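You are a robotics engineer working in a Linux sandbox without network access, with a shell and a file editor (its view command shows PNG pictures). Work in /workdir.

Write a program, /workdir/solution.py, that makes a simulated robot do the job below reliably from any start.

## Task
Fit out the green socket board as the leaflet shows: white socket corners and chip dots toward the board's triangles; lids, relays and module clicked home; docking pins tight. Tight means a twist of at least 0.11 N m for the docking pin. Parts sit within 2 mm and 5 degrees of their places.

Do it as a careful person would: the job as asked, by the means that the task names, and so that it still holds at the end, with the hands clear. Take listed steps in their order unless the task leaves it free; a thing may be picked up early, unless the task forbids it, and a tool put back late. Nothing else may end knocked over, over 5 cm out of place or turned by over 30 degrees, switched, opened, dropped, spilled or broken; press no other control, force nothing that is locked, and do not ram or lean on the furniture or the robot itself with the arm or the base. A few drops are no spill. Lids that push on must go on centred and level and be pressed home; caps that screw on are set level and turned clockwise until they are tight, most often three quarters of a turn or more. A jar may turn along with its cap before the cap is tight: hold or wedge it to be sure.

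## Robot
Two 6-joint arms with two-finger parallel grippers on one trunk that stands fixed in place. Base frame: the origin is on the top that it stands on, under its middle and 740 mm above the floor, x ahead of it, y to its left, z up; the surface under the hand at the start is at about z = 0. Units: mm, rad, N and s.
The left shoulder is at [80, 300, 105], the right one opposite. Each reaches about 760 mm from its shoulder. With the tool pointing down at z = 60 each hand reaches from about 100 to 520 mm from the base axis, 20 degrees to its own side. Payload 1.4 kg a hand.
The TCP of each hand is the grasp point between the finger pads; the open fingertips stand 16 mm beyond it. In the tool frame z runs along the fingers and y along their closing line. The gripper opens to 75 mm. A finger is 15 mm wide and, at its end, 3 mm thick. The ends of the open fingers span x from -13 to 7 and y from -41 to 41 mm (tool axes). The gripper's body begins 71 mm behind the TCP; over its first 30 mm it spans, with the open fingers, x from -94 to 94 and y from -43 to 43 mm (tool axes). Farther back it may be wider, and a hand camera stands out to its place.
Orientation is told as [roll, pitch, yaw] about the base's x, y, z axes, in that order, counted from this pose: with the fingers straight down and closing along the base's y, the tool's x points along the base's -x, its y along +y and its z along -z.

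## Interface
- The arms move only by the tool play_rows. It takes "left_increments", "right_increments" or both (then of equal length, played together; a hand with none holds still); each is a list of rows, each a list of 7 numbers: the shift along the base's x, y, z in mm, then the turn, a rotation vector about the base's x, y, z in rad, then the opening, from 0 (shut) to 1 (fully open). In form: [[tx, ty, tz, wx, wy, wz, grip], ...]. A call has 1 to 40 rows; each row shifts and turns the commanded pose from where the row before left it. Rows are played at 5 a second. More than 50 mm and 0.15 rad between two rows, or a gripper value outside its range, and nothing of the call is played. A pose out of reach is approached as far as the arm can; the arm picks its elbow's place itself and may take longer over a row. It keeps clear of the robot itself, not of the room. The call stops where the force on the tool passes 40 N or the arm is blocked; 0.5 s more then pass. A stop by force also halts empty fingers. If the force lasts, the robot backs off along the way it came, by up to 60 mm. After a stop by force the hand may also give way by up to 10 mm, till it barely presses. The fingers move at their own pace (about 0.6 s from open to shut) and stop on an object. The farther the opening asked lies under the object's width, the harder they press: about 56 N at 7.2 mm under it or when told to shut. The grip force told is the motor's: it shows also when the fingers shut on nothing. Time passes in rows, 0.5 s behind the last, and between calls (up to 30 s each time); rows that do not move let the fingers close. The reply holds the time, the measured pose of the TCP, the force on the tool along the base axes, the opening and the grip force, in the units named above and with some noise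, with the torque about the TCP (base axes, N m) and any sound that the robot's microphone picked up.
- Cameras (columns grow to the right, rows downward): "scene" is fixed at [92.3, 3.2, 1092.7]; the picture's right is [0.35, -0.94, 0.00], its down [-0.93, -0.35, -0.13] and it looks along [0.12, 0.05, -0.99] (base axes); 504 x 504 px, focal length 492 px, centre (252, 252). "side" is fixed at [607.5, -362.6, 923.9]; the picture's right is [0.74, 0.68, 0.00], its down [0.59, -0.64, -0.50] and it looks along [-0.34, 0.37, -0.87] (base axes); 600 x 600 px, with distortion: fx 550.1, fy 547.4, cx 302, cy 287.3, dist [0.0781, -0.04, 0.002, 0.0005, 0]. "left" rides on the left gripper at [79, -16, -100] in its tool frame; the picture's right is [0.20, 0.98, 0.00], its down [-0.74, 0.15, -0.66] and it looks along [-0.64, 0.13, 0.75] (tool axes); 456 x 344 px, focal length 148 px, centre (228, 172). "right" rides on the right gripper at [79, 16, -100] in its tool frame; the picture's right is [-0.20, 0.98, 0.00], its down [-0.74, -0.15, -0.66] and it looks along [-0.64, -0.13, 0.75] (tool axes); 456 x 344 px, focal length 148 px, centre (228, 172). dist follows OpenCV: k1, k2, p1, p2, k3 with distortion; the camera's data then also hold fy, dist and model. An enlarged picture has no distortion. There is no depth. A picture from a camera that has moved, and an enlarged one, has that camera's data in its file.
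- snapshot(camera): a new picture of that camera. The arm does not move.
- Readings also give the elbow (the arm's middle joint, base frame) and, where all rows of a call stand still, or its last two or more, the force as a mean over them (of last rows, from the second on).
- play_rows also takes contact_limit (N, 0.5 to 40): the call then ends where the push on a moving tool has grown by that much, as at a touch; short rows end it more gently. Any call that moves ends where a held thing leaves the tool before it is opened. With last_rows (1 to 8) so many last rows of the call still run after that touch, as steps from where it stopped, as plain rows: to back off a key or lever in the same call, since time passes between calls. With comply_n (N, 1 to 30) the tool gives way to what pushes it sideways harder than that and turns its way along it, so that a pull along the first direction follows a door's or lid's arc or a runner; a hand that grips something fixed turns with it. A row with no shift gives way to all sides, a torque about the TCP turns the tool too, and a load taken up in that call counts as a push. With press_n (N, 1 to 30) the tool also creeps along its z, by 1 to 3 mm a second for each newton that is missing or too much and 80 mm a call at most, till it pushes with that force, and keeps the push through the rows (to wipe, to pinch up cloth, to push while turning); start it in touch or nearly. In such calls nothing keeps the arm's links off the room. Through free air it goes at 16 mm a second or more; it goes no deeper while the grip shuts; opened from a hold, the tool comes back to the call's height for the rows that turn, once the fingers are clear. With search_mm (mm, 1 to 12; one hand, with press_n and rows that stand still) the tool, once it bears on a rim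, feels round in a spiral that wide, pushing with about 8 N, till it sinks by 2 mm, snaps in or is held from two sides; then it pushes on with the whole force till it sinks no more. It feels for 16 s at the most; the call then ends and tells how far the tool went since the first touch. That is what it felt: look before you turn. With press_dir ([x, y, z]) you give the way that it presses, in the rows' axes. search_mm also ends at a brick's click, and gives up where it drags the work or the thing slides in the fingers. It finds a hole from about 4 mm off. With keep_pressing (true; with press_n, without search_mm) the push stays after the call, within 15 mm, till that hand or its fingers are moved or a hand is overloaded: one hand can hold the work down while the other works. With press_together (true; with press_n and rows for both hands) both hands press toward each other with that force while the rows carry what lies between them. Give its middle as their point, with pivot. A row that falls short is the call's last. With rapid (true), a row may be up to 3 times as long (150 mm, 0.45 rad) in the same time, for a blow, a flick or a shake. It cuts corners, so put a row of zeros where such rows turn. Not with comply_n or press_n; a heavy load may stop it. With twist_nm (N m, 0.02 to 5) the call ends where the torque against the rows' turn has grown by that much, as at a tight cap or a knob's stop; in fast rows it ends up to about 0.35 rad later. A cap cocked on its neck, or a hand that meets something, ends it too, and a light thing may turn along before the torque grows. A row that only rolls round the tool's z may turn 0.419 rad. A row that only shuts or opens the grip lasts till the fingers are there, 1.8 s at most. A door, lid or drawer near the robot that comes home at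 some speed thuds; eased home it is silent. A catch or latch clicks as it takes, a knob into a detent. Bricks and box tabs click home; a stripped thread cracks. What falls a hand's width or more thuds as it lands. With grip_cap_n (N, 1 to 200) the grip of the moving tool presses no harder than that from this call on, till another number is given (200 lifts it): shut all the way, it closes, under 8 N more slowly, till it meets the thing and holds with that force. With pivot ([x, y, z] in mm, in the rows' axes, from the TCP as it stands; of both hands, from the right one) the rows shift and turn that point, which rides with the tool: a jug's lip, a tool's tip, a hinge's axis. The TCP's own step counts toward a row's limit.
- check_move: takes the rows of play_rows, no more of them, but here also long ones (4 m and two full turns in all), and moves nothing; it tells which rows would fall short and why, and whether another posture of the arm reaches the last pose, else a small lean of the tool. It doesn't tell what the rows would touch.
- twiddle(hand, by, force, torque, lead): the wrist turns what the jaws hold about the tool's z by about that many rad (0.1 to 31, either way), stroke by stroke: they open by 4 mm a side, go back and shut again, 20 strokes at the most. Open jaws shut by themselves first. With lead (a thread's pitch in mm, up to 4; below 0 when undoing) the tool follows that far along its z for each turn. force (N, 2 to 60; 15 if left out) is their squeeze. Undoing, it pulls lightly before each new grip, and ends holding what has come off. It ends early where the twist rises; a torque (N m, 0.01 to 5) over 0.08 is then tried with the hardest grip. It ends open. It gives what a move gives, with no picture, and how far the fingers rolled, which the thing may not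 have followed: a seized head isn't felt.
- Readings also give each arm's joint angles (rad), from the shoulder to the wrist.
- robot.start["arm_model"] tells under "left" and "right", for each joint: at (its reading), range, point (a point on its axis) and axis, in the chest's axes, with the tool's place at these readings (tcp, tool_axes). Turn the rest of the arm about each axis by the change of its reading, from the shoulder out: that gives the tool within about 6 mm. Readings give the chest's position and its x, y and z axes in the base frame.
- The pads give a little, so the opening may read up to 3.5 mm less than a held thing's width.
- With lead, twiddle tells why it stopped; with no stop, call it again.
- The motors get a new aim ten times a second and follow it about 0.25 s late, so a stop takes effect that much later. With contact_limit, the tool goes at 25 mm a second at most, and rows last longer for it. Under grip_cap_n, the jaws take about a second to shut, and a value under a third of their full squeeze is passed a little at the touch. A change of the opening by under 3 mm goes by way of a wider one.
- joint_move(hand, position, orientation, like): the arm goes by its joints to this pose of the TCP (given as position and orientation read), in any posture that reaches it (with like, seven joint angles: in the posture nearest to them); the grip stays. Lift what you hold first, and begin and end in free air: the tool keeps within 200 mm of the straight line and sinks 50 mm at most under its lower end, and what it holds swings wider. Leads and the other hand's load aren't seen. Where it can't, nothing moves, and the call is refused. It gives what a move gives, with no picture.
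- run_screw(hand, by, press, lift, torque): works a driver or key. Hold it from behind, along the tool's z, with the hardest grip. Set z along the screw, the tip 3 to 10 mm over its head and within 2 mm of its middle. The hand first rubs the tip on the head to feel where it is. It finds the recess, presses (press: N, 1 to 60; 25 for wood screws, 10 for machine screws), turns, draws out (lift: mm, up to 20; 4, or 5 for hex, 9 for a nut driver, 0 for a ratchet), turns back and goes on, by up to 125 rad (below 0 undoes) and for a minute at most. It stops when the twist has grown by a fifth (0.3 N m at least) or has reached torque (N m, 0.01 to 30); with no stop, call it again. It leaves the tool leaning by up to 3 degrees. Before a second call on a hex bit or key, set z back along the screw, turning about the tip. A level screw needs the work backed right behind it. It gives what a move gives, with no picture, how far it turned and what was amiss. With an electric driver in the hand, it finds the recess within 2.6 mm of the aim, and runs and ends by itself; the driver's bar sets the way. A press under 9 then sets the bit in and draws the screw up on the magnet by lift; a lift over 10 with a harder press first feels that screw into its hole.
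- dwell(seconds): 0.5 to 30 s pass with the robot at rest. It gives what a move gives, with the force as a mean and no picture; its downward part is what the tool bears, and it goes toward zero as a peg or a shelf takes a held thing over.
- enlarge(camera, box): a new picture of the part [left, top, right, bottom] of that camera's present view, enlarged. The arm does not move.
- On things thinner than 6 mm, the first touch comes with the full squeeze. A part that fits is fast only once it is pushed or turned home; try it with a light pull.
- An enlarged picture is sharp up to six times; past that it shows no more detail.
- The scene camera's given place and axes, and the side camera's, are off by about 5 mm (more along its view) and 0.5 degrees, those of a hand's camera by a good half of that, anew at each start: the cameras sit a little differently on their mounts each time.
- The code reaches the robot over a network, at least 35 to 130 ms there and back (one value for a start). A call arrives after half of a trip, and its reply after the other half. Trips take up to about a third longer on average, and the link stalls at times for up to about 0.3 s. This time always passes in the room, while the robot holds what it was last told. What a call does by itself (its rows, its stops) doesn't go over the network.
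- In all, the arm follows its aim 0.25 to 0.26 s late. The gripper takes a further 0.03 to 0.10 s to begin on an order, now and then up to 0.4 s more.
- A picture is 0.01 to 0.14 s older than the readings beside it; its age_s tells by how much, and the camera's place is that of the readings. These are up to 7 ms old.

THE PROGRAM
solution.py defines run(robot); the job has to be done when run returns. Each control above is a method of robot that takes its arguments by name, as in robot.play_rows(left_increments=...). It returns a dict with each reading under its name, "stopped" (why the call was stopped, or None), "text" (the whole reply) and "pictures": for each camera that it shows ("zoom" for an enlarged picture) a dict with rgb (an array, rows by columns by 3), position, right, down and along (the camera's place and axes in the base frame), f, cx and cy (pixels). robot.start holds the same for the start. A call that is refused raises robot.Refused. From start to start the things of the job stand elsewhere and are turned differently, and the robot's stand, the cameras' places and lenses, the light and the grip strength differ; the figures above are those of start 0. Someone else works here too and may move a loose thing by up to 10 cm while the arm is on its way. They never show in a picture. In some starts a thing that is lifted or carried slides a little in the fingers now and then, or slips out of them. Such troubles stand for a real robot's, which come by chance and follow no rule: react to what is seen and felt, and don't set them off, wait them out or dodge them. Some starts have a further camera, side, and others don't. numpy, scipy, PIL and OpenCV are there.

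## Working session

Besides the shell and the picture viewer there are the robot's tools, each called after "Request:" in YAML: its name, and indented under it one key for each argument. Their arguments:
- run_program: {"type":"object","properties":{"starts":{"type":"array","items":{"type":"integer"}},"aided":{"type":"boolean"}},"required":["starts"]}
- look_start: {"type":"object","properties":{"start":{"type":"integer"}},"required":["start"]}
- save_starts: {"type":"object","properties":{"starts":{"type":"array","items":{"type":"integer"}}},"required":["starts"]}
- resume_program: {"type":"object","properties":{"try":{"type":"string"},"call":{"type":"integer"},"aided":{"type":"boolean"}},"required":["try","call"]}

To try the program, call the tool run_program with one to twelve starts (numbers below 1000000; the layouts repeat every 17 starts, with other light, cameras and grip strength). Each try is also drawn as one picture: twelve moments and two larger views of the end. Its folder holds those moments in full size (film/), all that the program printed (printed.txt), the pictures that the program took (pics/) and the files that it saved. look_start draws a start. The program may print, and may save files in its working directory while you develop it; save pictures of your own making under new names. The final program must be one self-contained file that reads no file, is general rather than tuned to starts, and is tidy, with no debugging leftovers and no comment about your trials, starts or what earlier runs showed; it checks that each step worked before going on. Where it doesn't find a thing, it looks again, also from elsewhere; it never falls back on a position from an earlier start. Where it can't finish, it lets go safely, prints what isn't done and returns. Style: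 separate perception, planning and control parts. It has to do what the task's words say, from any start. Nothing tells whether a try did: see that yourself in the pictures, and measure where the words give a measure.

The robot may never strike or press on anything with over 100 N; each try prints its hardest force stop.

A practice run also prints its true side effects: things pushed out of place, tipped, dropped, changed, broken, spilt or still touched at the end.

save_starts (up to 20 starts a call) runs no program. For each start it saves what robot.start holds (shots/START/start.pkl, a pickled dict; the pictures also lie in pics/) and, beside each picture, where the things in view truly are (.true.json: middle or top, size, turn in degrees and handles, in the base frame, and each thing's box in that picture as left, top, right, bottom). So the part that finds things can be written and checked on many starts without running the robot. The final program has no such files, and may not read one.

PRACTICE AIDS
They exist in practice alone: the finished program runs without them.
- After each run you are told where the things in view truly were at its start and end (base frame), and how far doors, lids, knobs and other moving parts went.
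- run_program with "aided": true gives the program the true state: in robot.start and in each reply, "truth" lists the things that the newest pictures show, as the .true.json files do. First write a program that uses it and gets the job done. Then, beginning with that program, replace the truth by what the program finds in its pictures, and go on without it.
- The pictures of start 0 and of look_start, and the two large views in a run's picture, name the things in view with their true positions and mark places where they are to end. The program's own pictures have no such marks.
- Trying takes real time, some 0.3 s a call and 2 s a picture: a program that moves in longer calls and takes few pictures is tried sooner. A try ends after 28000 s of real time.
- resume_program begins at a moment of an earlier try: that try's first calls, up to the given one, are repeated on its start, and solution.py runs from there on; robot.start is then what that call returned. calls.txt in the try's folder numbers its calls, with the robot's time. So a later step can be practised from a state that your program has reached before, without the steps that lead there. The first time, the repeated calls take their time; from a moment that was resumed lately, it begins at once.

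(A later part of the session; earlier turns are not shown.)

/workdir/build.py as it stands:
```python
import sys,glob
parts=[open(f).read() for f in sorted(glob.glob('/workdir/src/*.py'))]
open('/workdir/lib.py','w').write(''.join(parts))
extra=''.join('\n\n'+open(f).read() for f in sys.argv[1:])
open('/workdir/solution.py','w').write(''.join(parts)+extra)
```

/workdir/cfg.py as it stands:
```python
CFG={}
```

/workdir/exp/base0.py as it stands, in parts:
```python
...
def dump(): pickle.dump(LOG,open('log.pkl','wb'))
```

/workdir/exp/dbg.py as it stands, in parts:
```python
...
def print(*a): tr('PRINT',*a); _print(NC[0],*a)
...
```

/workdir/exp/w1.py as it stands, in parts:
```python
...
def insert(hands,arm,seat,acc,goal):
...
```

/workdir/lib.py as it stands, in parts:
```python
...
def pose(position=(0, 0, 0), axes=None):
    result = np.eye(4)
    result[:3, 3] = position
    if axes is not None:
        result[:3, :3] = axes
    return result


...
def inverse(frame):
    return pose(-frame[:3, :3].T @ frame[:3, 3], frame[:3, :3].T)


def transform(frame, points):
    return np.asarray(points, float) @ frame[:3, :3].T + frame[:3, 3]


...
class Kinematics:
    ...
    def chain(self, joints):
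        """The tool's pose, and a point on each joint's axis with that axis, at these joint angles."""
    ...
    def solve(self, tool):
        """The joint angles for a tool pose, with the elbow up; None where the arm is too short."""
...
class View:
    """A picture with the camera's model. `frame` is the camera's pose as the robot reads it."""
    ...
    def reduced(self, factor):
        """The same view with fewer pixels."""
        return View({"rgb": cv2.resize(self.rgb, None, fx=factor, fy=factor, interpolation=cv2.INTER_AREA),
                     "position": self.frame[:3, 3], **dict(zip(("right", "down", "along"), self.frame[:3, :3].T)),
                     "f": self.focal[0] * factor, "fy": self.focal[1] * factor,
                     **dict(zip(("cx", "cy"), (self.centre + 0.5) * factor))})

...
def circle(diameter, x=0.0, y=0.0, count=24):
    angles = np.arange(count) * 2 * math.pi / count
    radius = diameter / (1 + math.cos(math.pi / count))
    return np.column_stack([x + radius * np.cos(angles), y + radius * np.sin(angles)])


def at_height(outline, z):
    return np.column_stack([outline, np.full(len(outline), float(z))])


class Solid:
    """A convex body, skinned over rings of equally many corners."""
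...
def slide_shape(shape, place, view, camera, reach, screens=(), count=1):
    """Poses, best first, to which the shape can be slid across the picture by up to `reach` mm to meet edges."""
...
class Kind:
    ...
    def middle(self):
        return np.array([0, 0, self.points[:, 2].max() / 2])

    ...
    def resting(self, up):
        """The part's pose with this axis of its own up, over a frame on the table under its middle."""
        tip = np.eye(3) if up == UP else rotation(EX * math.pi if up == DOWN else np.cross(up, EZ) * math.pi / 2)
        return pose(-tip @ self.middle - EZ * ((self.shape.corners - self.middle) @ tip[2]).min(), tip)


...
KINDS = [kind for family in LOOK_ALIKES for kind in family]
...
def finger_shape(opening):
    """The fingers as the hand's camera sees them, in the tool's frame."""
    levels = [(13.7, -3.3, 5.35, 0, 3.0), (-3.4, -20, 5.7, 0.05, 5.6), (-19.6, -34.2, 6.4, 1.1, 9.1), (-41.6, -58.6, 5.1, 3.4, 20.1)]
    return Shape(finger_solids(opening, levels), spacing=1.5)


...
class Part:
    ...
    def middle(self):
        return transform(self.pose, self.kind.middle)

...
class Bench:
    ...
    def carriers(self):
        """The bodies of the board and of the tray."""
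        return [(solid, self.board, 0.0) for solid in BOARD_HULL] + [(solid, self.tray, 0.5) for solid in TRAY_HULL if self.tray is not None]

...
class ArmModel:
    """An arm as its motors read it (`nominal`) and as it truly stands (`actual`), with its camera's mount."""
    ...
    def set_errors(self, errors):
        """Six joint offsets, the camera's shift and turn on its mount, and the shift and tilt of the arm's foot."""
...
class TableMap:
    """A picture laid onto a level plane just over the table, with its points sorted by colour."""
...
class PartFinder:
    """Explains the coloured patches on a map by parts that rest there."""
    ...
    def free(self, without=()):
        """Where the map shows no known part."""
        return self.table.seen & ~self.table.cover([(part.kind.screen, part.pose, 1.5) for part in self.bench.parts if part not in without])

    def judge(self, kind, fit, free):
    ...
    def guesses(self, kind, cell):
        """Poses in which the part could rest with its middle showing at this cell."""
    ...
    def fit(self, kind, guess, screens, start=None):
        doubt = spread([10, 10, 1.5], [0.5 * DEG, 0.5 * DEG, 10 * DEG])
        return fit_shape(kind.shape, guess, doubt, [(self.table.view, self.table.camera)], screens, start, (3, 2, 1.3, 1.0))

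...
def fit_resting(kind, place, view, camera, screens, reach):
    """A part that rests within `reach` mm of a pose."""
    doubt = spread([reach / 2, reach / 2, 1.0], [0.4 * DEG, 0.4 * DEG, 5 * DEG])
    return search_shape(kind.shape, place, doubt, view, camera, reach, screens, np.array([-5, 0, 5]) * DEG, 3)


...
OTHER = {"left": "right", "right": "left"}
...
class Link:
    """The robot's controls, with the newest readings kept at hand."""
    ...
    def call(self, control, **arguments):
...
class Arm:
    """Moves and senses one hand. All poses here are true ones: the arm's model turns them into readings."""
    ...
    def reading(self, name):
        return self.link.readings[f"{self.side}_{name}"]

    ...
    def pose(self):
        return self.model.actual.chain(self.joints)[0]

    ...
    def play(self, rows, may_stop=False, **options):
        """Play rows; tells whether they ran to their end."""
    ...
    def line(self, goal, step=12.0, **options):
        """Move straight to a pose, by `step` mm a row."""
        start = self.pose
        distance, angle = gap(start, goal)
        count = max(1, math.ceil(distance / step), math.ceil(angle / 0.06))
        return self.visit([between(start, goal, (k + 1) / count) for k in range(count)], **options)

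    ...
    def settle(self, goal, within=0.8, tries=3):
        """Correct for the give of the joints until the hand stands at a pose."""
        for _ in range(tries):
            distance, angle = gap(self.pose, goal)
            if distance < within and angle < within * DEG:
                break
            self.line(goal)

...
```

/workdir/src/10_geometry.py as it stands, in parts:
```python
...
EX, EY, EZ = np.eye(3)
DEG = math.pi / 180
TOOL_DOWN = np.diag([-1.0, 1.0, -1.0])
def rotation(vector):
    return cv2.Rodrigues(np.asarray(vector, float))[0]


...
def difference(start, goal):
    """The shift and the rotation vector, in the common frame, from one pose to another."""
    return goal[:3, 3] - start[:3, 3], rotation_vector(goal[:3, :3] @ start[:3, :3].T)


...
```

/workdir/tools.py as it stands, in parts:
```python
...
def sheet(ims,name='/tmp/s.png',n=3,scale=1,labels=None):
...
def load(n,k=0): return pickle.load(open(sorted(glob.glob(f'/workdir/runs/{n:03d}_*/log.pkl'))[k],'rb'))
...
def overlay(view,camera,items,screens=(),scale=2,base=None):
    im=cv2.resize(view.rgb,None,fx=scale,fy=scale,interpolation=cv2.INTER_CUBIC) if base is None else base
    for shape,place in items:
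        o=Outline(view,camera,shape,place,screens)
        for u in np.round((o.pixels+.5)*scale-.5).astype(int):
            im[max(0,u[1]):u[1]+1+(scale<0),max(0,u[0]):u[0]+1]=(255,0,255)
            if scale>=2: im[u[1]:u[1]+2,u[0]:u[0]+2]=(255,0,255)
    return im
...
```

```bash
cd /workdir && cat tools.py | head -60; cat src/40_arm_model.py | sed -n 1,52p; cat runs/021_start0/pics/1383_zoom.json | head -c 900; python3 -c "
import json
d=json.load(open('shots/0/pics/000_scene.true.json'))
d=d if isinstance(d,list) else d.get('things',d)
for t in d:
    if 'relay' in str(t): print(t)
"
```

```text
import pickle,glob,numpy as np,cv2
from PIL import Image
def sheet(ims,name='/tmp/s.png',n=3,scale=1,labels=None):
    ims=[np.ascontiguousarray(i) for i in ims]
    if scale!=1: ims=[cv2.resize(i,None,fx=scale,fy=scale,interpolation=cv2.INTER_AREA if scale<1 else cv2.INTER_CUBIC) for i in ims]
    h=max(i.shape[0] for i in ims);w=max(i.shape[1] for i in ims)
    n=min(n,len(ims))
    W=np.zeros((h*((len(ims)+n-1)//n),w*n,3),np.uint8)
    for j,i in enumerate(ims):
        if i.ndim==2:i=np.dstack([i]*3)
        i=i.copy()
        if labels is not None: cv2.putText(i,str(labels[j]),(3,14),0,0.5,(255,255,0),1)
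        W[(j//n)*h:(j//n)*h+i.shape[0],(j%n)*w:(j%n)*w+i.shape[1]]=i
    Image.fromarray(W).save(name)
def load(n,k=0): return pickle.load(open(sorted(glob.glob(f'/workdir/runs/{n:03d}_*/log.pkl'))[k],'rb'))
from lib import *
def twist_pose(t): return pose(t[:3],rotation(t[3:]))
def rectify(view,T_cam_obj,x0,x1,y0,y1,z,s=5,grid=10):
    xs=np.arange(x0,x1,1/s)+.5/s;ys=np.arange(y1,y0,-1/s)-.5/s
    X,Y=np.meshgrid(xs,ys);P=np.stack([X,Y,np.full_like(X,z)],-1)
    u=view.project(transform(T_cam_obj,P)).astype(np.float32)
    im=cv2.remap(view.rgb,u[...,0],u[...,1],cv2.INTER_CUBIC)
    if grid:
        o=im.copy()
        for x in range(int(np.ceil(x0/grid))*grid,int(x1)+1,grid):
            c=int(round((x-x0)*s));cv2.line(o,(c,0),(c,im.shape[0]),(255,0,255),1)
        for y in range(int(np.ceil(y0/grid))*grid,int(y1)+1,grid):
            c=int(round((y1-y)*s));cv2.line(o,(0,c),(im.shape[1],c),(255,0,255),1)
        im=cv2.addWeighted(im,.7,o,.3,0)
        for x in range(int(np.ceil(x0/grid))*grid,int(x1)+1,grid): cv2.putText(im,str(x),(int((x-x0)*s)+1,10),0,.35,(255,255,0),1)
        for y in range(int(np.ceil(y0/grid))*grid,int(y1)+1,grid): cv2.putText(im,str(y),(0,int((y1-y)*s)-1),0,.35,(255,255,0),1)
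    return im
def overlay(view,camera,items,screens=(),scale=2,base=None):
    im=cv2.resize(view.rgb,None,fx=scale,fy=scale,interpolation=cv2.INTER_CUBIC) if base is None else base
    for shape,place in items:
        o=Outline(view,camera,shape,place,screens)
        for u in np.round((o.pixels+.5)*scale-.5).astype(int):
            im[max(0,u[1]):u[1]+1+(scale<0),max(0,u[0]):u[0]+1]=(255,0,255)
            if scale>=2: im[u[1]:u[1]+2,u[0]:u[0]+2]=(255,0,255)
    return im
def fit_params(make,P,free,obs,iters=3,width=1.0,prior=1.0,verbose=True):
    """obs: list of dict(sights,place,cov,guess,screens). Joint fit of the params with the poses."""
    P=dict(P)
    for it in range(iters):
        S=make(P); D=[]
        for k in free:
            Q=dict(P);Q[k]+=1e-2; l=make(Q).lines
            D.append(((l[0][S.line]+S.share[:,None]*(l[1]-l[0])[S.line])-S.points)/1e-2)
        D=np.stack(D,1); n=len(free); H=np.eye(n)/prior**2; g=np.zeros(n); sup=[]
        for o in obs:
            f=fit_shape(S,o.get('guess',o['place']),o['cov'],o['sights'],o.get('screens',()),start=o['place'],widths=(width*1.5,width)); o['place']=f.pose; o['support']=f.support; sup.append(f.support)
            A=np.zeros((6+n,6+n));A[:6,:6]=np.linalg.inv(o['cov']);b=np.zeros(6+n)
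            b[:6]=-A[:6,:6]@np.concatenate(difference(o.get('guess',o['place']),o['place']))
            for v,c in o['sights']:
                ol=Outline(v,c,S,f.pose,o.get('screens',()))
                if len(ol.index)<9: continue
                st,wh=ol.profiles(int(3*width)+1); m=st*np.exp(-.5*(wh/(width*1.5))**2); bi=m.argmax(1); r=np.arange(len(bi)); m=m[r,bi];wh=wh[r,bi]
                J=np.column_stack([ol.jacobian,np.einsum('nkj,nj->nk',D[ol.index]@f.pose[:3,:3].T,ol.jacobian[:,:3])])
                w=m*ol.weights/(0.3*max(15,np.sqrt(ol.weights.sum()))); A+=(J*w[:,None]).T@J; b+=(J*w[:,None]).T@wh
            K=A[6:,:6]@np.linalg.inv(A[:6,:6]); H+=A[6:,6:]-K@A[:6,6:]; g+=b[6:]-K@b[:6]


# ======================================================================
# Perception: where a hand and its camera truly are
# ======================================================================

PAD = np.array([0.0, 0.0, 8.0])


def tool_reading(readings, side):
    axes = Rotation.from_euler("xyz", readings[f"{side}_orientation"]).as_matrix() @ TOOL_DOWN
    return pose(readings[f"{side}_position"], axes)


class ArmModel:
    """An arm as its motors read it (`nominal`) and as it truly stands (`actual`), with its camera's mount."""

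    DOUBT = np.array([2.5 * DEG] * 6 + [3.0] * 3 + [0.3 * DEG] * 3 + [8.0, 8.0, 3.0] + [0.6 * DEG] * 2)

    def __init__(self, start, side):
        chest = pose(start["chest position"], Rotation.from_matrix(np.array(start["chest axes"]).T).as_matrix())
        self.side = side
        self.nominal, self.actual = (Kinematics(start["arm_model"][side], chest) for _ in range(2))
        self.base = self.nominal.base
        self.wide = View(start["pictures"][side])
        self.given_mount = inverse(self.nominal.tool) @ self.wide.frame
        self.board_sights = []
        self.finger_sight = None
        self.set_errors(np.zeros(len(self.DOUBT)))

    def set_errors(self, errors):
        """Six joint offsets, the camera's shift and turn on its mount, and the shift and tilt of the arm's foot."""
        self.errors = errors
        self.actual.at = self.nominal.at - errors[:6]
        self.mount = nudged(self.given_mount, errors[6:12])
        foot = pose([*self.base, 0])
        self.foot = np.append(self.base + errors[12:14], 0)
        self.actual.stand = nudged(foot, np.append(errors[12:], 0)) @ inverse(foot)

    def calibrate(self):
        """Set the errors so that all sightings agree with where the fingers and the board are."""
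        def residuals(errors):
            self.set_errors(errors)
            terms = [errors / self.DOUBT]
            if self.finger_sight is not None:
                terms.append((transform(inverse(self.mount), PAD) - self.finger_sight) / 0.4)
            for joints, seen, place in self.board_sights:
                shift, spin = difference(self.actual.chain(joints)[0] @ self.mount @ seen, place)
                terms += [shift / 0.5, spin / (0.1 * DEG)]
            return np.concatenate(terms)

        self.set_errors(least_squares(residuals, self.errors, x_scale=self.DOUBT, loss="soft_l1", f_scale=2.5, ftol=1e-5).x)
{"position": [393.6, 129.1, 142.9], "right": [0.981, 0.194, 0.0009], "down": [0.1207, -0.6142, 0.7798], "along": [0.1519, -0.7649, -0.626], "f": 585.8, "cx": 231.6, "cy": 259.6, "age_s": 0.038}{'name': 'plug-in relay', 'centre': [483.0, -130.0, 16.0], 'size': [22.0, 16.0, 31.0], 'yaw': 135.0, 'tilt': 0, 'foot_top_z': [0.0, 31.0], 'box': [363, 172, 376, 184]}
{'name': 'plug-in relay', 'centre': [562.0, -244.0, 16.0], 'size': [22.0, 16.0, 31.0], 'yaw': 65.0, 'tilt': 0, 'foot_top_z': [0.0, 31.0], 'box': [421, 157, 435, 171]}
{'name': 'plug-in relay', 'centre': [500.0, -44.0, 16.0], 'size': [22.0, 16.0, 31.0], 'yaw': -81.0, 'tilt': 0, 'foot_top_z': [0.0, 31.0], 'box': [330, 153, 342, 164]}
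{'name': 'plug-in relay', 'centre': [277.0, -61.0, 11.0], 'size': [22.0, 16.0, 31.0], 'yaw': 100.0, 'tilt': 90, 'foot_top_z': [0.0, 22.0], 'box': [302, 247, 316, 257]}
{'name': 'relay and chip board', 'centre': [365.0, -168.0, 11.0], 'size': [152.0, 190.0, 21.0], 'yaw': -90.0, 'tilt': 0, 'foot_top_z': [0.0, 21.0], 'box': [322, 183, 412, 284]}
```

```bash
cd /workdir && cat > exp/cu.py <<'EOF'
from tools import *
import json,os,functools
@functools.lru_cache(2)
def start_of(d): return next(x for x in (pickle.load(open(p,'rb'))['start'] for p in glob.glob(d+'/state*.pkl')) if x)
def state(d,n):
    ks=sorted(int(p.split('state')[-1][:-4]) for p in glob.glob(d+'/state*.pkl')); k=max([x for x in ks if x<=n] or ks[:1])
    D=pickle.load(open(f'{d}/state{k}.pkl','rb')); b=Bench()
    for key in ('fixtures','strangers'): setattr(b,key,[(Solid('',*c),f,g) for c,f,g in D[key]])
    b.board,b.tray=D['board'],D['tray']; b.parts=[Part(KINDS[k],*x) for k,*x in D['parts']]
    models={s:ArmModel(start_of(d),s) for s in OTHER}
    for s in models: models[s].set_errors(D['arms'][s][0])
    return b,models
def closeup(d,n,side):
    b,models=state(d,n); m=models[side]
    p=json.load(open(f'{d}/pics/{n:03d}_zoom.json')); p['rgb']=np.array(Image.open(f'{d}/pics/{n:03d}_zoom.png').convert('RGB')); v=View(p)
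    q=m.nominal.solve(v.frame@inverse(m.given_mount)); tool=m.actual.chain(q)[0]
    return b,v,tool@m.mount,tool
EOF
cat > exp/t1.py <<'EOF'
import sys; sys.path.insert(0,'/workdir/exp')
from cu import *
b,v,cam,tool=closeup('runs/021_start0',1383,'left')
part=min(b.parts,key=lambda p:np.linalg.norm(p.middle-[275,-61,11])); b.parts.remove(part); kind=part.kind
screens=[(finger_shape(28),tool,1.0)]+[(s,f,-.5) for s,f,_ in b.fixtures+b.carriers()]
pixel=np.linalg.norm(part.middle-cam[:3,3])/v.focal[0]
table=TableMap(v.reduced(min(1,pixel/.55)),cam,screens); F=PartFinder(table,b); free=F.free()
cells=table.cells(at_height(circle(2*kind.radius+12,*part.middle[:2]),part.middle[2])); middle=cells.mean(0); starts={}
for up,g in F.guesses(kind,middle): starts.setdefault(up,[]).extend((m,g,s) for m,s in slide_shape(kind.shape,g,table.view,cam,16,screens,1))
ims=[]
for up,found in starts.items():
    for m,g,s in sorted(found,key=lambda o:-o[0])[:3]:
        seen=F.judge(kind,F.fit(kind,g,screens,s),free); f=fit_resting(kind,seen.fit.pose,v,cam,screens,4)
        print(up,'slide %.2f coarse %.2f score %.2f merit %.1f | fine %.2f len %.0f ev %.0f'%(m,seen.fit.support,seen.score,seen.merit,f.support,f.length,f.evidence),np.round(transform(f.pose,kind.middle),1),np.round(f.pose[:3,2],1), 'dz %.1f'%(transform(f.pose,kind.middle)[2]-transform(kind.resting(up),kind.middle)[2]))
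        ims.append(overlay(v,cam,[(kind.shape,f.pose)],screens)[150:520,280:600])
sheet(ims,n=6,scale=.7)
EOF
python3 build.py exp/dbg.py; ./py exp/t1.py
```

```text
Traceback (most recent call last):
  File "/workdir/exp/t1.py", line 16, in <module>
    sheet(ims,n=6,scale=.7)
    ~~~~~^^^^^^^^^^^^^^^^^^
  File "/workdir/tools.py", line 6, in sheet
    h=max(i.shape[0] for i in ims);w=max(i.shape[1] for i in ims)
ValueError: max() iterable argument is empty
```

```bash
cd /workdir && sed -n '1376,1392p' runs/021_start0/calls.txt; ls runs/021_start0/pics | wc -l;  ls runs/021_start0/pics | sort -n | tail -3; ls runs/021_start0/pics | sort -n | awk -F_ '$1>1340 && $1<1400' | grep png | tr '\n' ' '; grep -c . runs/021_start0/calls.txt; tail -2 runs/021_start0/calls.txt
```

```text
1376 1320.4 s enlarge
1377 1320.5 s enlarge
1378 1320.5 s enlarge
1379 1320.7 s enlarge
1380 1326.3 s check_move
1381 1330.5 s play_rows
1382 1331.3 s play_rows
1383 1331.4 s enlarge
1384 1333.4 s play_rows
1385 1334.2 s play_rows
1386 1335.0 s play_rows
1387 1336.0 s play_rows
1388 1336.8 s play_rows
1389 1337.5 s play_rows
1390 1338.5 s play_rows
1391 1339.7 s play_rows
1392 1340.7 s play_rows
1742
15253_zoom.png
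15256_zoom.json
15256_zoom.png
1341_zoom.png 1342_zoom.png 1343_zoom.png 1344_zoom.png 1345_zoom.png 1346_zoom.png 1347_zoom.png 1348_zoom.png 1352_zoom.png 1355_zoom.png 1366_zoom.png 1372_zoom.png 1374_zoom.png 1376_zoom.png 1378_zoom.png 1381_zoom.png 1383_zoom.png 1385_zoom.png 1389_zoom.png 15185
15184 4172.0 s check_move
15185 4176.4 s play_rows
```

```bash
cd /workdir && python3 - <<'EOF'
s=open('exp/cu.py').read()
s=s.replace("def closeup(d,n,side):\n    b,models=state(d,n); m=models[side]\n","""@functools.lru_cache(4)
def picmap(d):
    calls=[int(l.split()[0]) for l in open(d+'/calls.txt') if l.split()[-1]=='enlarge']
    return dict(zip(calls,sorted(int(os.path.basename(p).split('_')[0]) for p in glob.glob(d+'/pics/*_zoom.png'))))
def closeup(d,n,side):
    b,models=state(d,n); m=models[side]; n=picmap(d)[n]
""")
open('exp/cu.py','w').write(s)
EOF
./py exp/t1.py
```

```text
(0, 0, 1) slide 0.60 coarse 0.66 score 0.52 merit 9.1 | fine 0.61 len 659 ev 168 [273.2 -61.1   9.7] [-0.  0.  1.] dz -6.0
(0, 0, 1) slide 0.54 coarse 0.67 score 0.52 merit 9.1 | fine 0.61 len 659 ev 174 [273.2 -61.1   9.7] [-0.  0.  1.] dz -6.0
(0, 0, 1) slide 0.37 coarse 0.43 score 0.07 merit 0.7 | fine 0.34 len 629 ev -6 [280.4 -74.8  15.6] [ 0. -0.  1.] dz -0.1
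(1, 0, 0) slide 0.54 coarse 0.77 score 0.64 merit 10.6 | fine 0.68 len 600 ev 195 [274.8 -66.9   9.2] [-0.2  1.  -0. ] dz -1.9
(1, 0, 0) slide 0.45 coarse 0.77 score 0.64 merit 10.6 | fine 0.68 len 600 ev 196 [274.8 -66.9   9.1] [-0.2  1.  -0. ] dz -1.9
(1, 0, 0) slide 0.40 coarse 0.50 score 0.41 merit 8.1 | fine 0.44 len 852 ev 73 [273.6 -59.7   9.2] [ 0.2 -1.   0. ] dz -1.9
(0, 1, 0) slide 0.37 coarse 0.46 score 0.31 merit 5.2 | fine 0.37 len 640 ev 11 [278.1 -66.8  10.9] [-0.2  1.  -0. ] dz 2.9
(0, 1, 0) slide 0.35 coarse 0.30 score 0.19 merit 3.2 | fine 0.40 len 633 ev 30 [272.7 -69.8   8.3] [-0.1  1.  -0. ] dz 0.2
(0, 1, 0) slide 0.33 coarse 0.41 score 0.27 merit 5.4 | fine 0.32 len 916 ev -31 [276.6 -59.6  11.2] [ 0.2 -1.   0. ] dz 3.1
(0, 0, -1) slide 0.41 coarse 0.51 score 0.43 merit 9.0 | fine 0.44 len 971 ev 83 [273.3 -61.7  15.8] [ 0.  0. -1.] dz 0.1
(0, 0, -1) slide 0.40 coarse 0.51 score 0.42 merit 8.8 | fine 0.44 len 971 ev 83 [273.4 -61.7  15.8] [ 0.  0. -1.] dz 0.1
(0, 0, -1) slide 0.30 coarse 0.30 score 0.17 merit 3.5 | fine 0.26 len 968 ev -85 [270.1 -59.5  14.3] [ 0. -0. -1.] dz -1.4
```

```bash
cd /workdir && for s in 3 0; do echo start $s; awk '/ pick [a-z]/{n=$0; sub(/^ *[0-9]+ +pick /,"",n); sub(/ at.*/,"",n); r=""; f=1} f&&/fit_resting/{r=$0; sub(/.*fit_resting/,"",r)} f&&/fit_held/{h=$0; sub(/.*fit_held/,"",h); print $1,n,"|",r,"| held",h; f=0}' runs/021_start$s/trace.txt | sed 's/len [0-9]* //g; s/Acc(//; s/ gap[0-9]//' | cut -c1-170; done
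```

```text
start 3
118 docking pin[218 23 26] left w20 lean0 |  0.73 [-0.8 0.4 -0.5][0.0 0.3 0.9] | held  0.78 [-0.3 0.0 0.3][0.1 0.1 0.2]
123  118  = pick left   |  | held  0.76 [0.1 -0.0 -0.2][0.2 -0.2 0.1]
242 docking pin[237 -281 26] right w20 lean0 |  0.55 [-0.8 -1.0 -0.3][-0.2 0.3 2.0] | held  0.64 [0.4 -0.2 -0.3][0.2 0.3 -0.1]
247  242  = pick right   |  | held  0.71 [-0.1 0.1 -0.9][-0.9 -0.3 -0.1]
362 socket[222 150 8] right w48 lean0 |  0.71 [-1.2 1.0 1.2][-0.1 0.1 0.1] | held  0.57 [-1.4 0.8 0.2][0.3 0.1 -0.0]
367  362  = pick right   |  | held  0.65 [-0.1 -1.1 1.2][-0.5 -0.1 -0.1]
475 socket[107 162 8] left w48 lean0 |  0.72 [-1.2 -0.2 -0.1][0.3 0.3 0.1] | held  0.67 [-0.4 0.3 0.6][0.9 0.7 -0.1]
480  475  = pick left   |  | held  0.68 [-0.4 0.0 0.5][0.1 0.1 0.1]
524 chip[310 -222 23] right w31 lean8 |  0.80 [-0.9 -1.3 -2.2][-0.1 0.1 -0.4] | held  0.67 [0.5 -0.2 0.5][-0.8 -0.7 0.5]
530  524  = pick right   |  | held  0.67 [-0.0 -0.9 1.4][1.3 0.1 -0.4]
577 chip[310 -294 23] right w31 lean8 |  0.64 [0.5 -0.8 -1.7][-0.1 -0.1 0.3] | held  0.78 [0.5 -0.2 1.1][0.2 1.5 0.2]
582  577  = pick right   |  | held  0.54 [-1.2 0.1 0.5][-0.5 -2.6 -0.1]
748 lid[310 199 8] left w55 lean8 |  0.76 [-0.4 1.3 0.2][0.2 -0.1 0.1] | held  0.74 [-0.2 -0.2 0.8][0.2 0.4 0.3]
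753  748  = pick left   |  | held  0.74 [-0.4 0.2 0.3][0.3 0.2 0.1]
803 heat sink[476 240 13] left w32 lean8 |  0.73 [-0.3 2.1 1.4][0.4 0.1 0.1] | held  0.71 [-0.3 0.9 0.8][0.3 -0.1 0.1]
808  803  = pick left   |  | held  0.71 [-0.0 -0.1 -0.0][-0.1 0.0 -0.2]
855 orange relay[447 -380 15] right w16 lean0 |  0.70 [0.3 0.6 -1.4][-0.5 0.3 -1.3] | held  0.74 [0.6 -0.1 0.0][-0.4 0.7 0.6]
860  855  = pick right   |  | held  0.75 [0.0 -0.3 0.4][-0.1 -0.1 -0.3]
954 orange relay[398 -447 15] right w16 lean16 |  0.66 [2.9 -1.7 -0.8][0.2 0.5 1.2] | held  0.79 [-0.4 -0.5 1.5][-0.2 0.2 0.1]
959  954  = pick right   |  | held  0.77 [0.1 0.2 -0.0][0.2 -0.6 -0.3]
1013 black relay[486 176 15] left w16 lean8 |  0.67 [2.1 0.5 -2.0][-0.2 -0.2 0.3] | held  0.83 [0.4 -0.1 0.7][1.1 0.5 0.0]
1018 1013  = pick left   |  | held  0.83 [-0.0 -0.2 -0.1][-0.1 -0.1 0.1]
1221 black relay[225 0 16] right w16 lean0 |  0.54 [-2.3 0.5 -0.0][-0.4 0.5 -1.4] | held  0.81 [2.6 -0.7 -3.2][-0.0 0.8 0.0]
1226 1221  = pick right   |  | held  0.79 [-0.1 0.2 -0.3][0.0 -0.1 -0.1]
1420 black relay[484 0 15] left w16 lean16 |  0.67 [3.2 -0.5 -2.2][0.1 0.6 -0.8] | held  0.86 [-0.5 0.9 2.3][0.4 -0.4 0.7]
1425 1420  = pick left   |  | held  0.72 [-0.1 0.0 0.0][0.1 0.1 -0.2]
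3065 black relay[251 2 11](1, 0, 0) right w16 lean8 |  0.61 [1.8 0.0 -2.8][-0.5 -0.3 -1.2] | held  0.58 [-0.5 -0.4 1.2][0.5 -0.8 0.3]
3069 3065  = pick right   |  | held  0.63 [-0.0 -0.4 -0.0][-0.6 -0.1 0.1]
3237 black relay[225 0 16] right w16 lean0 |  0.60 [1.5 -1.5 -3.6][-0.4 0.1 0.9] | held  0.76 [0.1 -0.3 0.5][0.2 1.1 -0.2]
3243 3237  = pick right   |  | held  0.76 [-0.0 0.4 -0.4][0.1 0.1 0.2]
3447 black relay[225 0 16] right w16 lean0 |  0.57 [-0.4 -0.0 -0.0][0.0 -0.1 1.1] | held  0.76 [0.7 -0.5 0.8][0.3 1.1 -0.2]
3452 3447  = pick right   |  | held  0.79 [-0.0 0.3 -0.4][0.1 -0.1 0.1]
3576 module[258 -398 6](0, 1, 0) right w26 lean0 |  0.70 [0.0 -0.6 -0.5][0.2 0.1 1.1] | held  0.76 [0.8 0.1 -0.4][-0.2 -0.2 1.2]
3580 3576  = pick right   |  | held  0.59 [-0.5 -0.1 2.4][0.7 0.5 -0.4]
start 0
116 docking pin[140 124 26] left w20 lean0 |  0.64 [-0.3 -0.2 -0.4][0.0 0.3 -0.3] | held  0.73 [-0.2 -0.1 0.0][0.3 0.2 -0.1]
121  116  = pick left   |  | held  0.74 [0.0 0.1 -0.1][0.0 0.0 -0.0]
237 docking pin[175 -195 26] right w20 lean0 |  0.68 [-0.1 -0.2 -0.0][-0.3 0.1 -0.8] | held  0.77 [0.2 -0.1 -0.6][-0.5 0.6 0.2]
242  237  = pick right   |  | held  0.74 [0.0 0.0 0.0][0.1 -0.0 0.2]
358 socket[320 338 8] left w48 lean8 |  0.72 [-1.2 0.6 -0.2][0.5 -0.2 0.4] | held  0.61 [-0.1 0.3 -0.1][-0.0 -0.3 0.3]
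364  358  = pick left   |  | held  0.70 [-0.1 0.4 0.7][0.2 0.7 -0.3]
418 socket[488 43 8] left w48 lean16 |  0.68 [2.1 0.6 0.8][-0.4 -0.2 -0.0] | held  0.68 [-1.3 0.2 0.7][0.7 0.7 0.2]
425  418  = pick left   |  | held  0.64 [-0.0 -0.1 -0.1][-0.2 0.0 0.0]
469 socket[180 -90 8] left w48 lean0 |  0.70 [0.6 0.9 0.5][-0.0 0.5 0.3] | held  0.65 [-0.4 -0.2 1.3][0.2 0.4 0.4]
474  469  = pick left   |  | held  0.66 [-0.1 0.7 0.7][0.1 0.3 -0.2]
524 chip[303 -208 22] right w31 lean8 |  0.67 [1.4 -0.6 -1.1][-0.0 -0.2 0.1] | held  0.80 [-0.2 -0.1 1.2][-0.2 1.7 0.3]
530  524  = pick right   |  | held  0.70 [0.2 -0.0 -0.2][0.0 -0.2 0.1]
573 chip[303 -136 23] left w31 lean16 |  0.83 [0.0 0.0 -0.6][0.0 -0.1 0.2] | held  0.76 [-0.2 0.3 1.1][-0.0 -0.1 -0.0]
579  573  = pick left   |  | held  0.66 [-0.1 0.7 1.4][2.0 0.3 0.2]
655 lid[199 6 9] left w55 lean8 |  0.71 [1.0 -0.1 -0.3][0.1 0.5 0.4] | held  0.69 [-0.3 -0.2 0.8][0.0 0.1 -0.3]
660  655  = pick left   |  | held  0.69 [-0.4 0.3 0.3][0.6 0.2 0.3]
699 lid[456 363 8] left w55 lean8 |  0.77 [0.1 0.9 0.9][0.5 -0.2 -0.2] | held  0.68 [0.6 0.5 0.6][0.2 -0.0 0.1]
704  699  = pick left   |  | held  0.70 [-0.4 0.2 0.2][0.3 0.5 0.2]
751 heat sink[533 394 13] left w32 lean0 |  0.74 [0.3 1.1 2.2][0.3 0.2 0.0] | held  0.66 [0.3 0.0 0.7][0.0 0.1 -0.0]
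756  751  = pick left   |  | held  0.63 [-0.1 -0.0 0.0][0.0 0.0 0.1]
803 heat sink[496 187 13] left w32 lean0 |  0.70 [0.4 1.5 0.5][-0.2 -0.0 0.3] | held  0.66 [-0.1 0.5 1.0][0.5 -0.1 -0.0]
808  803  = pick left   |  | held  0.62 [-0.1 0.1 0.2][-0.0 0.0 -0.0]
856 orange relay[480 -134 16] right w16 lean16 |  0.72 [0.1 -0.9 -0.6][0.1 0.2 0.4] | held  0.82 [-1.1 0.2 1.6][0.3 -0.0 1.0]
861  856  = pick right   |  | held  0.82 [-0.1 0.0 -0.0][0.0 0.2 -0.2]
1010 orange relay[225 0 16] left w16 lean0 |  0.72 [0.4 0.1 -0.0][-0.1 -0.2 -0.3] | held  0.80 [-0.9 0.1 0.7][-0.3 1.2 -0.1]
1016 1010  = pick left   |  | held  0.81 [-0.0 0.3 0.5][-0.2 -0.1 0.3]
1159 orange relay[497 -49 15] right w22 lean16 |  0.69 [0.8 -0.3 -0.9][-0.2 0.3 -0.1] | held  0.78 [-0.4 -0.3 1.7][0.0 0.2 -0.3]
1164 1159  = pick right   |  | held  0.82 [0.2 0.1 -0.3][0.3 0.3 0.2]
1308 orange relay[225 0 16] left w16 lean8 |  0.71 [0.5 0.3 -0.5][-0.0 -0.2 -0.0] | held  0.82 [-1.7 0.0 1.5][-0.4 1.2 -0.2]
1314 1308  = pick left   |  | held  0.79 [-0.0 -0.1 -0.2][0.2 0.2 -0.1]
1393 black relay[273 -62 16] left w16 lean0 |  0.47 [0.7 4.4 -0.3][-0.3 -0.0 4.7] | held  0.74 [-0.1 -0.8 1.3][-4.7 -2.0 1.6]
1398 1393  = pick left   |  | held  0.75 [-0.1 -0.4 -0.9][0.2 1.7 -1.0]
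1650 black relay[215 -1 15] left w16 lean1 |  0.65 [-1.2 -0.2 -0.7][0.2 -0.4 -0.2] | held  0.84 [5.5 -0.5 -6.2][-0.2 -3.6 0.8]
1656 1650  = pick left   |  | held  0.75 [0.0 0.4 1.7][-1.7 0.3 -0.5]
1866 black relay[225 0 16] left w16 lean0 |  0.63 [-0.7 -0.3 -1.0][0.4 -0.4 -0.1] | held  0.82 [4.5 -0.6 -5.6][-0.2 -3.5 0.8]
1872 1866  = pick left   |  | held  0.79 [0.1 -0.2 0.2][-1.3 0.5 -0.5]
2079 black relay[223 -2 19] left w16 lean0 |  0.64 [1.6 0.7 0.2][0.2 -0.2 0.6] | held  0.82 [3.6 -1.3 -4.5][-0.5 -3.4 0.4]
2084 2079  = pick left   |  | held  0.77 [-0.0 -0.4 -0.9][0.1 0.2 0.2]
2297 black relay[558 -249 15] right w16 lean16 |  0.71 [-0.9 2.0 -0.2][-0.3 -0.2 -0.2] | held  0.82 [-0.5 -2.6 1.9][-0.1 -0.5 -0.1]
2302 2297  = pick right   |  | held  0.82 [-0.0 0.1 -0.1][-0.1 -0.1 0.1]
2436 black relay[225 60 16] left w16 lean0 |  0.62 [-1.8 0.3 -0.3][0.3 0.5 1.3] | held  0.82 [1.3 -0.1 -3.0][-0.4 0.8 0.8]
2441 2436  = pick left   |  | held  0.77 [0.1 -0.1 -0.0][-0.0 -0.6 0.2]
4330 black relay[220 -1 9](1, 0, 0) left w16 lean0 |  0.67 [0.8 0.1 -0.1][-0.4 -0.1 -0.2] | held  0.66 [-1.2 0.2 0.8][-0.0 -0.2 -0.4]
4583 4330  = pick left   |  | held  0.71 [-0.2 -0.0 -0.1][0.2 -0.2 0.4]
6471 black relay[225 0 11](1, 0, 0) left w16 lean0 |  0.63 [2.8 0.6 -2.2][-0.1 -0.0 -2.4] | held  0.71 [-0.1 -0.0 0.1][-0.3 0.8 0.0]
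6681 6471  = pick left   |  | held  0.72 [0.0 -0.0 -0.0][0.0 0.1 0.1]
8566 black relay[225 0 11](1, 0, 0) left w16 lean0 |  0.68 [0.1 0.9 -2.2][-0.4 -0.3 1.9] | held  0.72 [-0.2 -0.3 -0.3][-0.0 1.2 -0.3]
8781 8566  = pick left   |  | held  0.72 [-0.1 0.1 0.0][-0.2 -0.2 0.3]
10669 black relay[225 0 11](1, 0, 0) left w16 lean0 |  0.64 [1.3 0.7 -2.1][-0.2 -0.1 -0.2] | held  0.73 [0.0 -0.1 -0.1][-0.1 1.0 -0.1]
10884 10669  = pick left   |  | held  0.70 [-0.1 0.0 -0.1][-0.2 -0.1 0.2]
12770 black relay[225 0 11](1, 0, 0) left w16 lean0 |  0.63 [2.0 0.7 -2.1][-0.1 0.0 -0.3] | held  0.72 [-0.6 -0.3 0.2][-0.1 0.7 0.0]
12985 12770  = pick left   |  | held  0.72 [-0.1 -0.0 -0.0][0.1 -0.0 0.2]
14871 black relay[225 0 11](1, 0, 0) left w16 lean0 |  0.66 [0.4 -0.5 -2.3][-0.3 -0.1 0.7] | held  0.71 [-0.5 -0.3 0.3][-0.2 1.0 -0.0]
15086 14871  = pick left   |  | held  0.72 [-0.0 0.0 0.1][-0.1 -0.1 0.1]
15138 module[480 -288 6](0, 1, 0) right w26 lean24 |  0.68 [3.9 -0.8 -0.4][-0.2 0.0 0.4] | held  0.64 [-0.6 -0.3 1.3][-0.2 0.2 -0.5]
15142 15138  = pick right   |  | held  0.70 [0.2 -0.4 -0.0][0.1 0.0 0.3]
```

```bash
cd /workdir && cat > exp/fr.py <<'EOF'
import pickle
def run(robot):
    link=Link(robot); log=[]
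    arms={s:Arm(link,s) for s in OTHER}
    for side,arm in arms.items():
        sg=1 if side=='left' else -1
        for pos,lean in (((400,sg*120,110),0),((330,sg*20,110),16))[:1+(side=='left')]:
            yaw=math.atan2(pos[1]-sg*300,pos[0]-80)
            goal=pose(pos,rotation(EZ*yaw)@rotation(-EY*lean*DEG)@TOOL_DOWN); arm.line(goal,30); arm.settle(goal)
            q0=arm.joints; cmd=q0.copy(); N=arm.model.nominal
            def go(q):
                nonlocal cmd
                a,b=N.chain(cmd)[0],N.chain(q)[0]; cmd=q.copy()
                arm.play([[*map(float,np.concatenate(difference(a,b))),1.0]])
                log.append((side,pos,cmd-q0,arm.joints-q0,arm.reading('contact_force'),arm.reading('wrist_torque')))
            amp=np.array([1,1,-1,1,1,1])*.005
            for k in [1,2,3,4,3,2,1,0,-1,-2,-3,-4,-3,-2,-1,0,1,2,3,4]: go(q0+amp*k)
            robot_wait=link.call('dwell',seconds=3); log.append((side,pos,cmd-q0,arm.joints-q0,arm.reading('contact_force'),arm.reading('wrist_torque')))
        arm.line(pose((398,sg*298,131),TOOL_DOWN),30)
    pickle.dump(log,open('log.pkl','wb'))
EOF
python3 build.py exp/fr.py; sed -n 60,144p src/10_geometry.py
```

```text
    return tuple(int(x) for x in np.eye(3)[number] * np.sign(direction[number]))


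def wrap(angle, period=2 * math.pi):
    return (angle + period / 2) % period - period / 2


def difference(start, goal):
    """The shift and the rotation vector, in the common frame, from one pose to another."""
    return goal[:3, 3] - start[:3, 3], rotation_vector(goal[:3, :3] @ start[:3, :3].T)


def gap(start, goal):
    shift, spin = difference(start, goal)
    return np.linalg.norm(shift), np.linalg.norm(spin)


def between(start, goal, share):
    shift, spin = difference(start, goal)
    return pose(start[:3, 3] + share * shift, rotation(share * spin) @ start[:3, :3])


class Kinematics:
    """One arm: a turning base, three parallel joints, a sideways joint and a roll."""

    MOVING = [0, 1, 3, 4, 5, 6]

    def __init__(self, model, chest):
        self.at = np.array(model["at"])[self.MOVING]
        self.limits = np.array(model["range"])[self.MOVING]
        self.points = transform(chest, np.array(model["point"])[self.MOVING])
        self.axes = unit(np.array(model["axis"])[self.MOVING] @ chest[:3, :3].T)
        self.tool = chest @ pose(model["tcp"], Rotation.from_matrix(np.array(model["tool_axes"]).T).as_matrix())
        self.stand = np.eye(4)
        base, shoulder, elbow, wrist, _, roll = self.points
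        self.base = base[:2]
        self.forward = unit(np.cross(self.axes[1], EZ))
        self.centre = roll + self.axes[5] * ((self.points[4] - roll) @ self.axes[5])
        self.centre_in_tool = transform(inverse(self.tool), self.centre)
        self.shoulder, self.upper, self.fore, self.hand = (
            complex(v @ self.forward, v[2]) for v in
            (shoulder - np.append(self.base, 0), elbow - shoulder, wrist - elbow, self.centre - wrist))

    def chain(self, joints):
        """The tool's pose, and a point on each joint's axis with that axis, at these joint angles."""
        frame, points, axes = self.stand, [], []
        for point, axis, angle in zip(self.points, self.axes, joints - self.at):
            points.append(transform(frame, point))
            axes.append(frame[:3, :3] @ axis)
            spin = rotation(axis * angle)
            frame = frame @ pose(point - spin @ point, spin)
        return frame @ self.tool, np.array(points), np.array(axes)

    def solve(self, tool):
        """The joint angles for a tool pose, with the elbow up; None where the arm is too short."""
        tool = inverse(self.stand) @ tool
        centre = transform(tool, self.centre_in_tool)
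        offset = centre[:2] - self.base
        heading = wrap(math.atan2(offset[1], offset[0]) - math.atan2(self.forward[1], self.forward[0]))
        change = rotation(-EZ * heading) @ tool[:3, :3] @ self.tool[:3, :3].T
        frame = np.column_stack([self.forward, self.axes[1], EZ])
        roll_axis = frame.T @ change @ self.axes[5]
        rest = frame.T @ self.axes[5]
        sign = math.copysign(1, rest[2])
        pitch = math.atan2(sign * roll_axis[0], sign * roll_axis[2]) - math.atan2(sign * rest[0], sign * rest[2])
        side = (math.asin(rest[1]) - math.asin(np.clip(roll_axis[1], -1, 1))) * sign * (self.axes[4] @ self.forward)
        left = rotation(-self.axes[4] * side) @ rotation(-self.axes[1] * pitch) @ change
        across = unit(np.cross(self.axes[5], self.forward))
        roll = math.atan2(np.cross(across, left @ across) @ self.axes[5], across @ left @ across)
        wrist = complex(np.hypot(*offset), centre[2]) - self.hand * np.exp(-1j * pitch) - self.shoulder
        cosine = (abs(wrist) ** 2 + abs(self.upper) ** 2 - abs(self.fore) ** 2) / (2 * abs(wrist) * abs(self.upper))
        if abs(cosine) >= 1:
            return None
        upper = wrist / abs(wrist) * abs(self.upper) * np.exp(1j * math.acos(cosine))
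        lift, bend = -np.angle(upper / self.upper), -np.angle((wrist - upper) / self.fore)
        return self.at + np.array([heading * self.axes[0][2], lift, bend - lift, pitch - bend, side, roll])

    def margin(self, tool):
        """How far (rad) the joint nearest to its end stays from it; below zero out of reach."""
        joints = self.solve(tool)
        if joints is None:
            return -1.0
        room = np.minimum(joints - self.limits[:, 0], self.limits[:, 1] - joints)
        room[2] = min(room[2], (joints[2] - 0.45) / 2)
        return room.min()
```

Request:
run_program:
  starts: [0,3]

```text
start 0: the program ran to its end; ended at 74 s after 71 calls; force stops 0; side effects: none; picture: runs/022_start0/film.png
truly, at the start (base frame, mm): test socket middle [490.0, 48.0, 8.0], turned 68.0 degrees; set-up chip middle [305.0, -132.0, 23.0], turned -180.0 degrees; heat sink middle [498.0, 192.0, 14.0], turned -33.0 degrees; test socket middle [321.0, 342.0, 8.0], turned -106.0 degrees; set-up chip middle [305.0, -204.0, 23.0], turned -90.0 degrees; heat sink middle [534.0, 399.0, 14.0], turned -66.0 degrees; socket lid middle [200.0, 9.0, 9.0], turned 153.0 degrees; docking pin middle [141.0, 128.0, 26.0], turned -175.0 degrees; socket lid middle [457.0, 368.0, 9.0], turned -122.0 degrees; docking pin middle [177.0, -191.0, 26.0], turned 22.0 degrees; plug-in relay middle [483.0, -130.0, 16.0], turned 135.0 degrees; plug-in relay middle [562.0, -244.0, 16.0], turned 65.0 degrees; plug-in relay middle [500.0, -44.0, 16.0], turned -81.0 degrees; plug-in relay middle [277.0, -61.0, 11.0], turned 100.0 degrees; memory module middle [498.0, -205.0, 6.0], turned 94.0 degrees; relay and chip board middle [365.0, -168.0, 11.0], turned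 -90.0 degrees
truly, at the end (base frame, mm): test socket middle [490.0, 48.0, 8.0], turned 68.0 degrees; set-up chip middle [305.0, -132.0, 23.0], turned -180.0 degrees; heat sink middle [498.0, 192.0, 14.0], turned -33.0 degrees; test socket middle [321.0, 342.0, 8.0], turned -106.0 degrees; set-up chip middle [305.0, -204.0, 23.0], turned -90.0 degrees; heat sink middle [534.0, 399.0, 14.0], turned -66.0 degrees; socket lid middle [200.0, 9.0, 9.0], turned 153.0 degrees; docking pin middle [141.0, 128.0, 26.0], turned -175.0 degrees; socket lid middle [457.0, 368.0, 9.0], turned -122.0 degrees; docking pin middle [177.0, -191.0, 26.0], turned 22.0 degrees; plug-in relay middle [483.0, -130.0, 16.0], turned 135.0 degrees; plug-in relay middle [562.0, -244.0, 16.0], turned 65.0 degrees; plug-in relay middle [500.0, -44.0, 16.0], turned -81.0 degrees; plug-in relay middle [277.0, -61.0, 11.0], turned 100.0 degrees; memory module middle [498.0, -205.0, 6.0], turned 94.0 degrees; relay and chip board middle [365.0, -168.0, 11.0], turned -90.0 degrees

start 3: the program ran to its end; ended at 75 s after 74 calls; force stops 0; side effects: none; picture: runs/022_start3/film.png
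truly, at the start (base frame, mm): test socket middle [215.0, 147.0, 8.0], turned -22.0 degrees; set-up chip middle [306.0, -225.0, 23.0], turned 180.0 degrees; heat sink middle [421.0, 165.0, 14.0], turned 13.0 degrees; test socket middle [100.0, 159.0, 8.0], turned -138.0 degrees; set-up chip middle [306.0, -297.0, 23.0], turned -90.0 degrees; heat sink middle [470.0, 239.0, 14.0], turned -176.0 degrees; socket lid middle [256.0, 324.0, 9.0], turned 87.0 degrees; docking pin middle [212.0, 20.0, 26.0], turned 20.0 degrees; socket lid middle [303.0, 197.0, 9.0], turned -13.0 degrees; docking pin middle [232.0, -284.0, 26.0], turned 135.0 degrees; plug-in relay middle [395.0, -450.0, 16.0], turned 170.0 degrees; plug-in relay middle [481.0, 174.0, 16.0], turned -52.0 degrees; plug-in relay middle [444.0, -383.0, 16.0], turned 79.0 degrees; plug-in relay middle [479.0, -2.0, 16.0], turned -49.0 degrees; memory module middle [339.0, -399.0, 6.0], turned -60.0 degrees; relay and chip board middle [366.0, -261.0, 11.0], turned -90.0 degrees
truly, at the end (base frame, mm): test socket middle [215.0, 147.0, 8.0], turned -22.0 degrees; set-up chip middle [306.0, -225.0, 23.0], turned 180.0 degrees; heat sink middle [421.0, 165.0, 14.0], turned 13.0 degrees; test socket middle [100.0, 159.0, 8.0], turned -138.0 degrees; set-up chip middle [306.0, -297.0, 23.0], turned -90.0 degrees; heat sink middle [470.0, 239.0, 14.0], turned -176.0 degrees; socket lid middle [256.0, 324.0, 9.0], turned 87.0 degrees; docking pin middle [212.0, 20.0, 26.0], turned 20.0 degrees; socket lid middle [303.0, 197.0, 9.0], turned -13.0 degrees; docking pin middle [232.0, -284.0, 26.0], turned 135.0 degrees; plug-in relay middle [395.0, -450.0, 16.0], turned 170.0 degrees; plug-in relay middle [481.0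, 174.0, 16.0], turned -52.0 degrees; plug-in relay middle [444.0, -383.0, 16.0], turned 79.0 degrees; plug-in relay middle [479.0, -2.0, 16.0], turned -49.0 degrees; memory module middle [339.0, -399.0, 6.0], turned -60.0 degrees; relay and chip board middle [366.0, -261.0, 11.0], turned -90.0 degrees
```

```bash
cd /workdir && cat > exp/t2.py <<'EOF'
from tools import *
import sys
np.set_printoptions(linewidth=200,precision=1,suppress=True)
for k in (0,1):
    L=load(22,k)
    for j in range(0,len(L),21):
        S=L[j:j+21]; print(S[0][0],S[0][1])
        C=np.array([s[2] for s in S]);Q=np.array([s[3] for s in S])
        if k==0 and j==0:
            for s in S: print(s[2]*1e3,s[3]*1e3,s[4])
        E=(C-Q)*1e3; sg=np.array([1,1,-1,1,1,1])
        print(' hysteresis mrad',((E[[18,19]].mean(0)-E[[10,11]].mean(0))*sg),' creep',(Q[20]-Q[19])*1e3)
EOF
./py exp/t2.py
```

```text
left (400, 120, 110)
[ 5.  5. -5.  5.  5.  5.] [ 2.5  5.8 -6.5  3.6  4.1  0.5] [-4.0, 2.9, -2.3]
[ 10.  10. -10.  10.  10.  10.] [ 10.2  18.7 -23.1  19.2  12.3   6.2] [-4.3, 4.0, -2.1]
[ 15.  15. -15.  15.  15.  15.] [ 12.4  18.8 -21.3  19.3  11.3   8.4] [-2.4, 2.2, -1.2]
[ 20.  20. -20.  20.  20.  20.] [ 17.4  28.3 -33.3  26.8  15.2  17.4] [-4.1, 2.8, -1.4]
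[ 15.  15. -15.  15.  15.  15.] [ 14.   28.2 -37.6  28.3  15.2  17. ] [-4.2, 1.1, -2.1]
[ 10.  10. -10.  10.  10.  10.] [ 10.2  18.5 -25.4  20.8  10.2  15.2] [6.0, -3.3, 2.8]
[ 5.  5. -5.  5.  5.  5.] [  8.   14.9 -16.4  16.4  12.2  13. ] [4.2, -2.4, 1.1]
[0. 0. 0. 0. 0. 0.] [  2.5  14.9 -21.9  18.9   7.2   7.5] [-4.5, 1.9, -1.8]
[-5. -5.  5. -5. -5. -5.] [-2.3  5.4 -9.9  9.5  2.1 -0.3] [4.4, -1.4, 0.9]
[-10. -10.  10. -10. -10. -10.] [-7.4 -0.1 -1.3  2.4 -3.  -4.4] [1.1, -0.7, -1.1]
[-15. -15.  15. -15. -15. -15.] [-13.4  -9.9  10.4 -10.2 -12.3  -6.4] [5.0, -3.0, 1.8]
[-20. -20.  20. -20. -20. -20.] [-18.7  -9.    3.4  -7.  -11.5 -11.6] [-5.2, 2.5, -3.3]
[-15. -15.  15. -15. -15. -15.] [-16.1  -9.4   8.7  -9.9 -11.4 -11.1] [4.6, -2.6, 2.5]
[-10. -10.  10. -10. -10. -10.] [-9.6 -2.7 -3.1 -0.1 -5.2 -4.6] [-4.6, 1.9, -1.3]
[-5. -5.  5. -5. -5. -5.] [-5.8 -0.9 -3.6  0.6 -4.1 -2.8] [-7.5, 5.8, -2.2]
[0. 0. 0. 0. 0. 0.] [ -0.    6.  -12.2   9.1   1.1  -0. ] [-4.2, 2.6, -1.6]
[ 5.  5. -5.  5.  5.  5.] [  5.3  10.2 -14.3  11.    4.1   3.3] [-3.7, 2.9, -1.7]
[ 10.  10. -10.  10.  10.  10.] [  9.3  16.6 -24.3  19.5   7.2   5.3] [5.2, -2.0, 2.1]
[ 15.  15. -15.  15.  15.  15.] [ 13.5  25.3 -35.2  28.8  12.2  13.5] [1.8, -0.8, -0.1]
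[ 20.  20. -20.  20.  20.  20.] [ 18.2  28.  -33.2  30.2  17.2  18.2] [-7.3, 4.5, -3.8]
[ 20.  20. -20.  20.  20.  20.] [ 19.1  28.3 -34.3  30.   17.2  17.1] [-2.6, 1.9, -0.7]
 hysteresis mrad [ 3.1 -1.1 -6.2 -3.1  8.4 10.1]  creep [ 0.9  0.3 -1.1 -0.2  0.  -1.1]
left (330, 20, 110)
 hysteresis mrad [ 2.4  0.4 -4.8 -0.6  6.7  4.4]  creep [ 0.4  1.4 -1.7  2.3  0.1  0.4]
right (400, -120, 110)
 hysteresis mrad [ 3.9  2.   2.2  2.8  9.8 11.9]  creep [ 0.  -0.1  0.5 -0.4  0.   0. ]
left (400, 120, 110)
 hysteresis mrad [1.9 5.6 6.  7.5 8.9 7.4]  creep [ 0.1 -0.1 -0.1 -0.9  0.  -0.9]
left (330, 20, 110)
 hysteresis mrad [-1.7  4.1  4.7  6.2  1.4  3.5]  creep [ 0.  -0.6  1.2 -0.6  0.   0. ]
right (400, -120, 110)
 hysteresis mrad [0.6 3.4 2.1 5.5 3.1 1.6]  creep [ 0.2  0.3 -1.   0.6 -0.   0.2]
```

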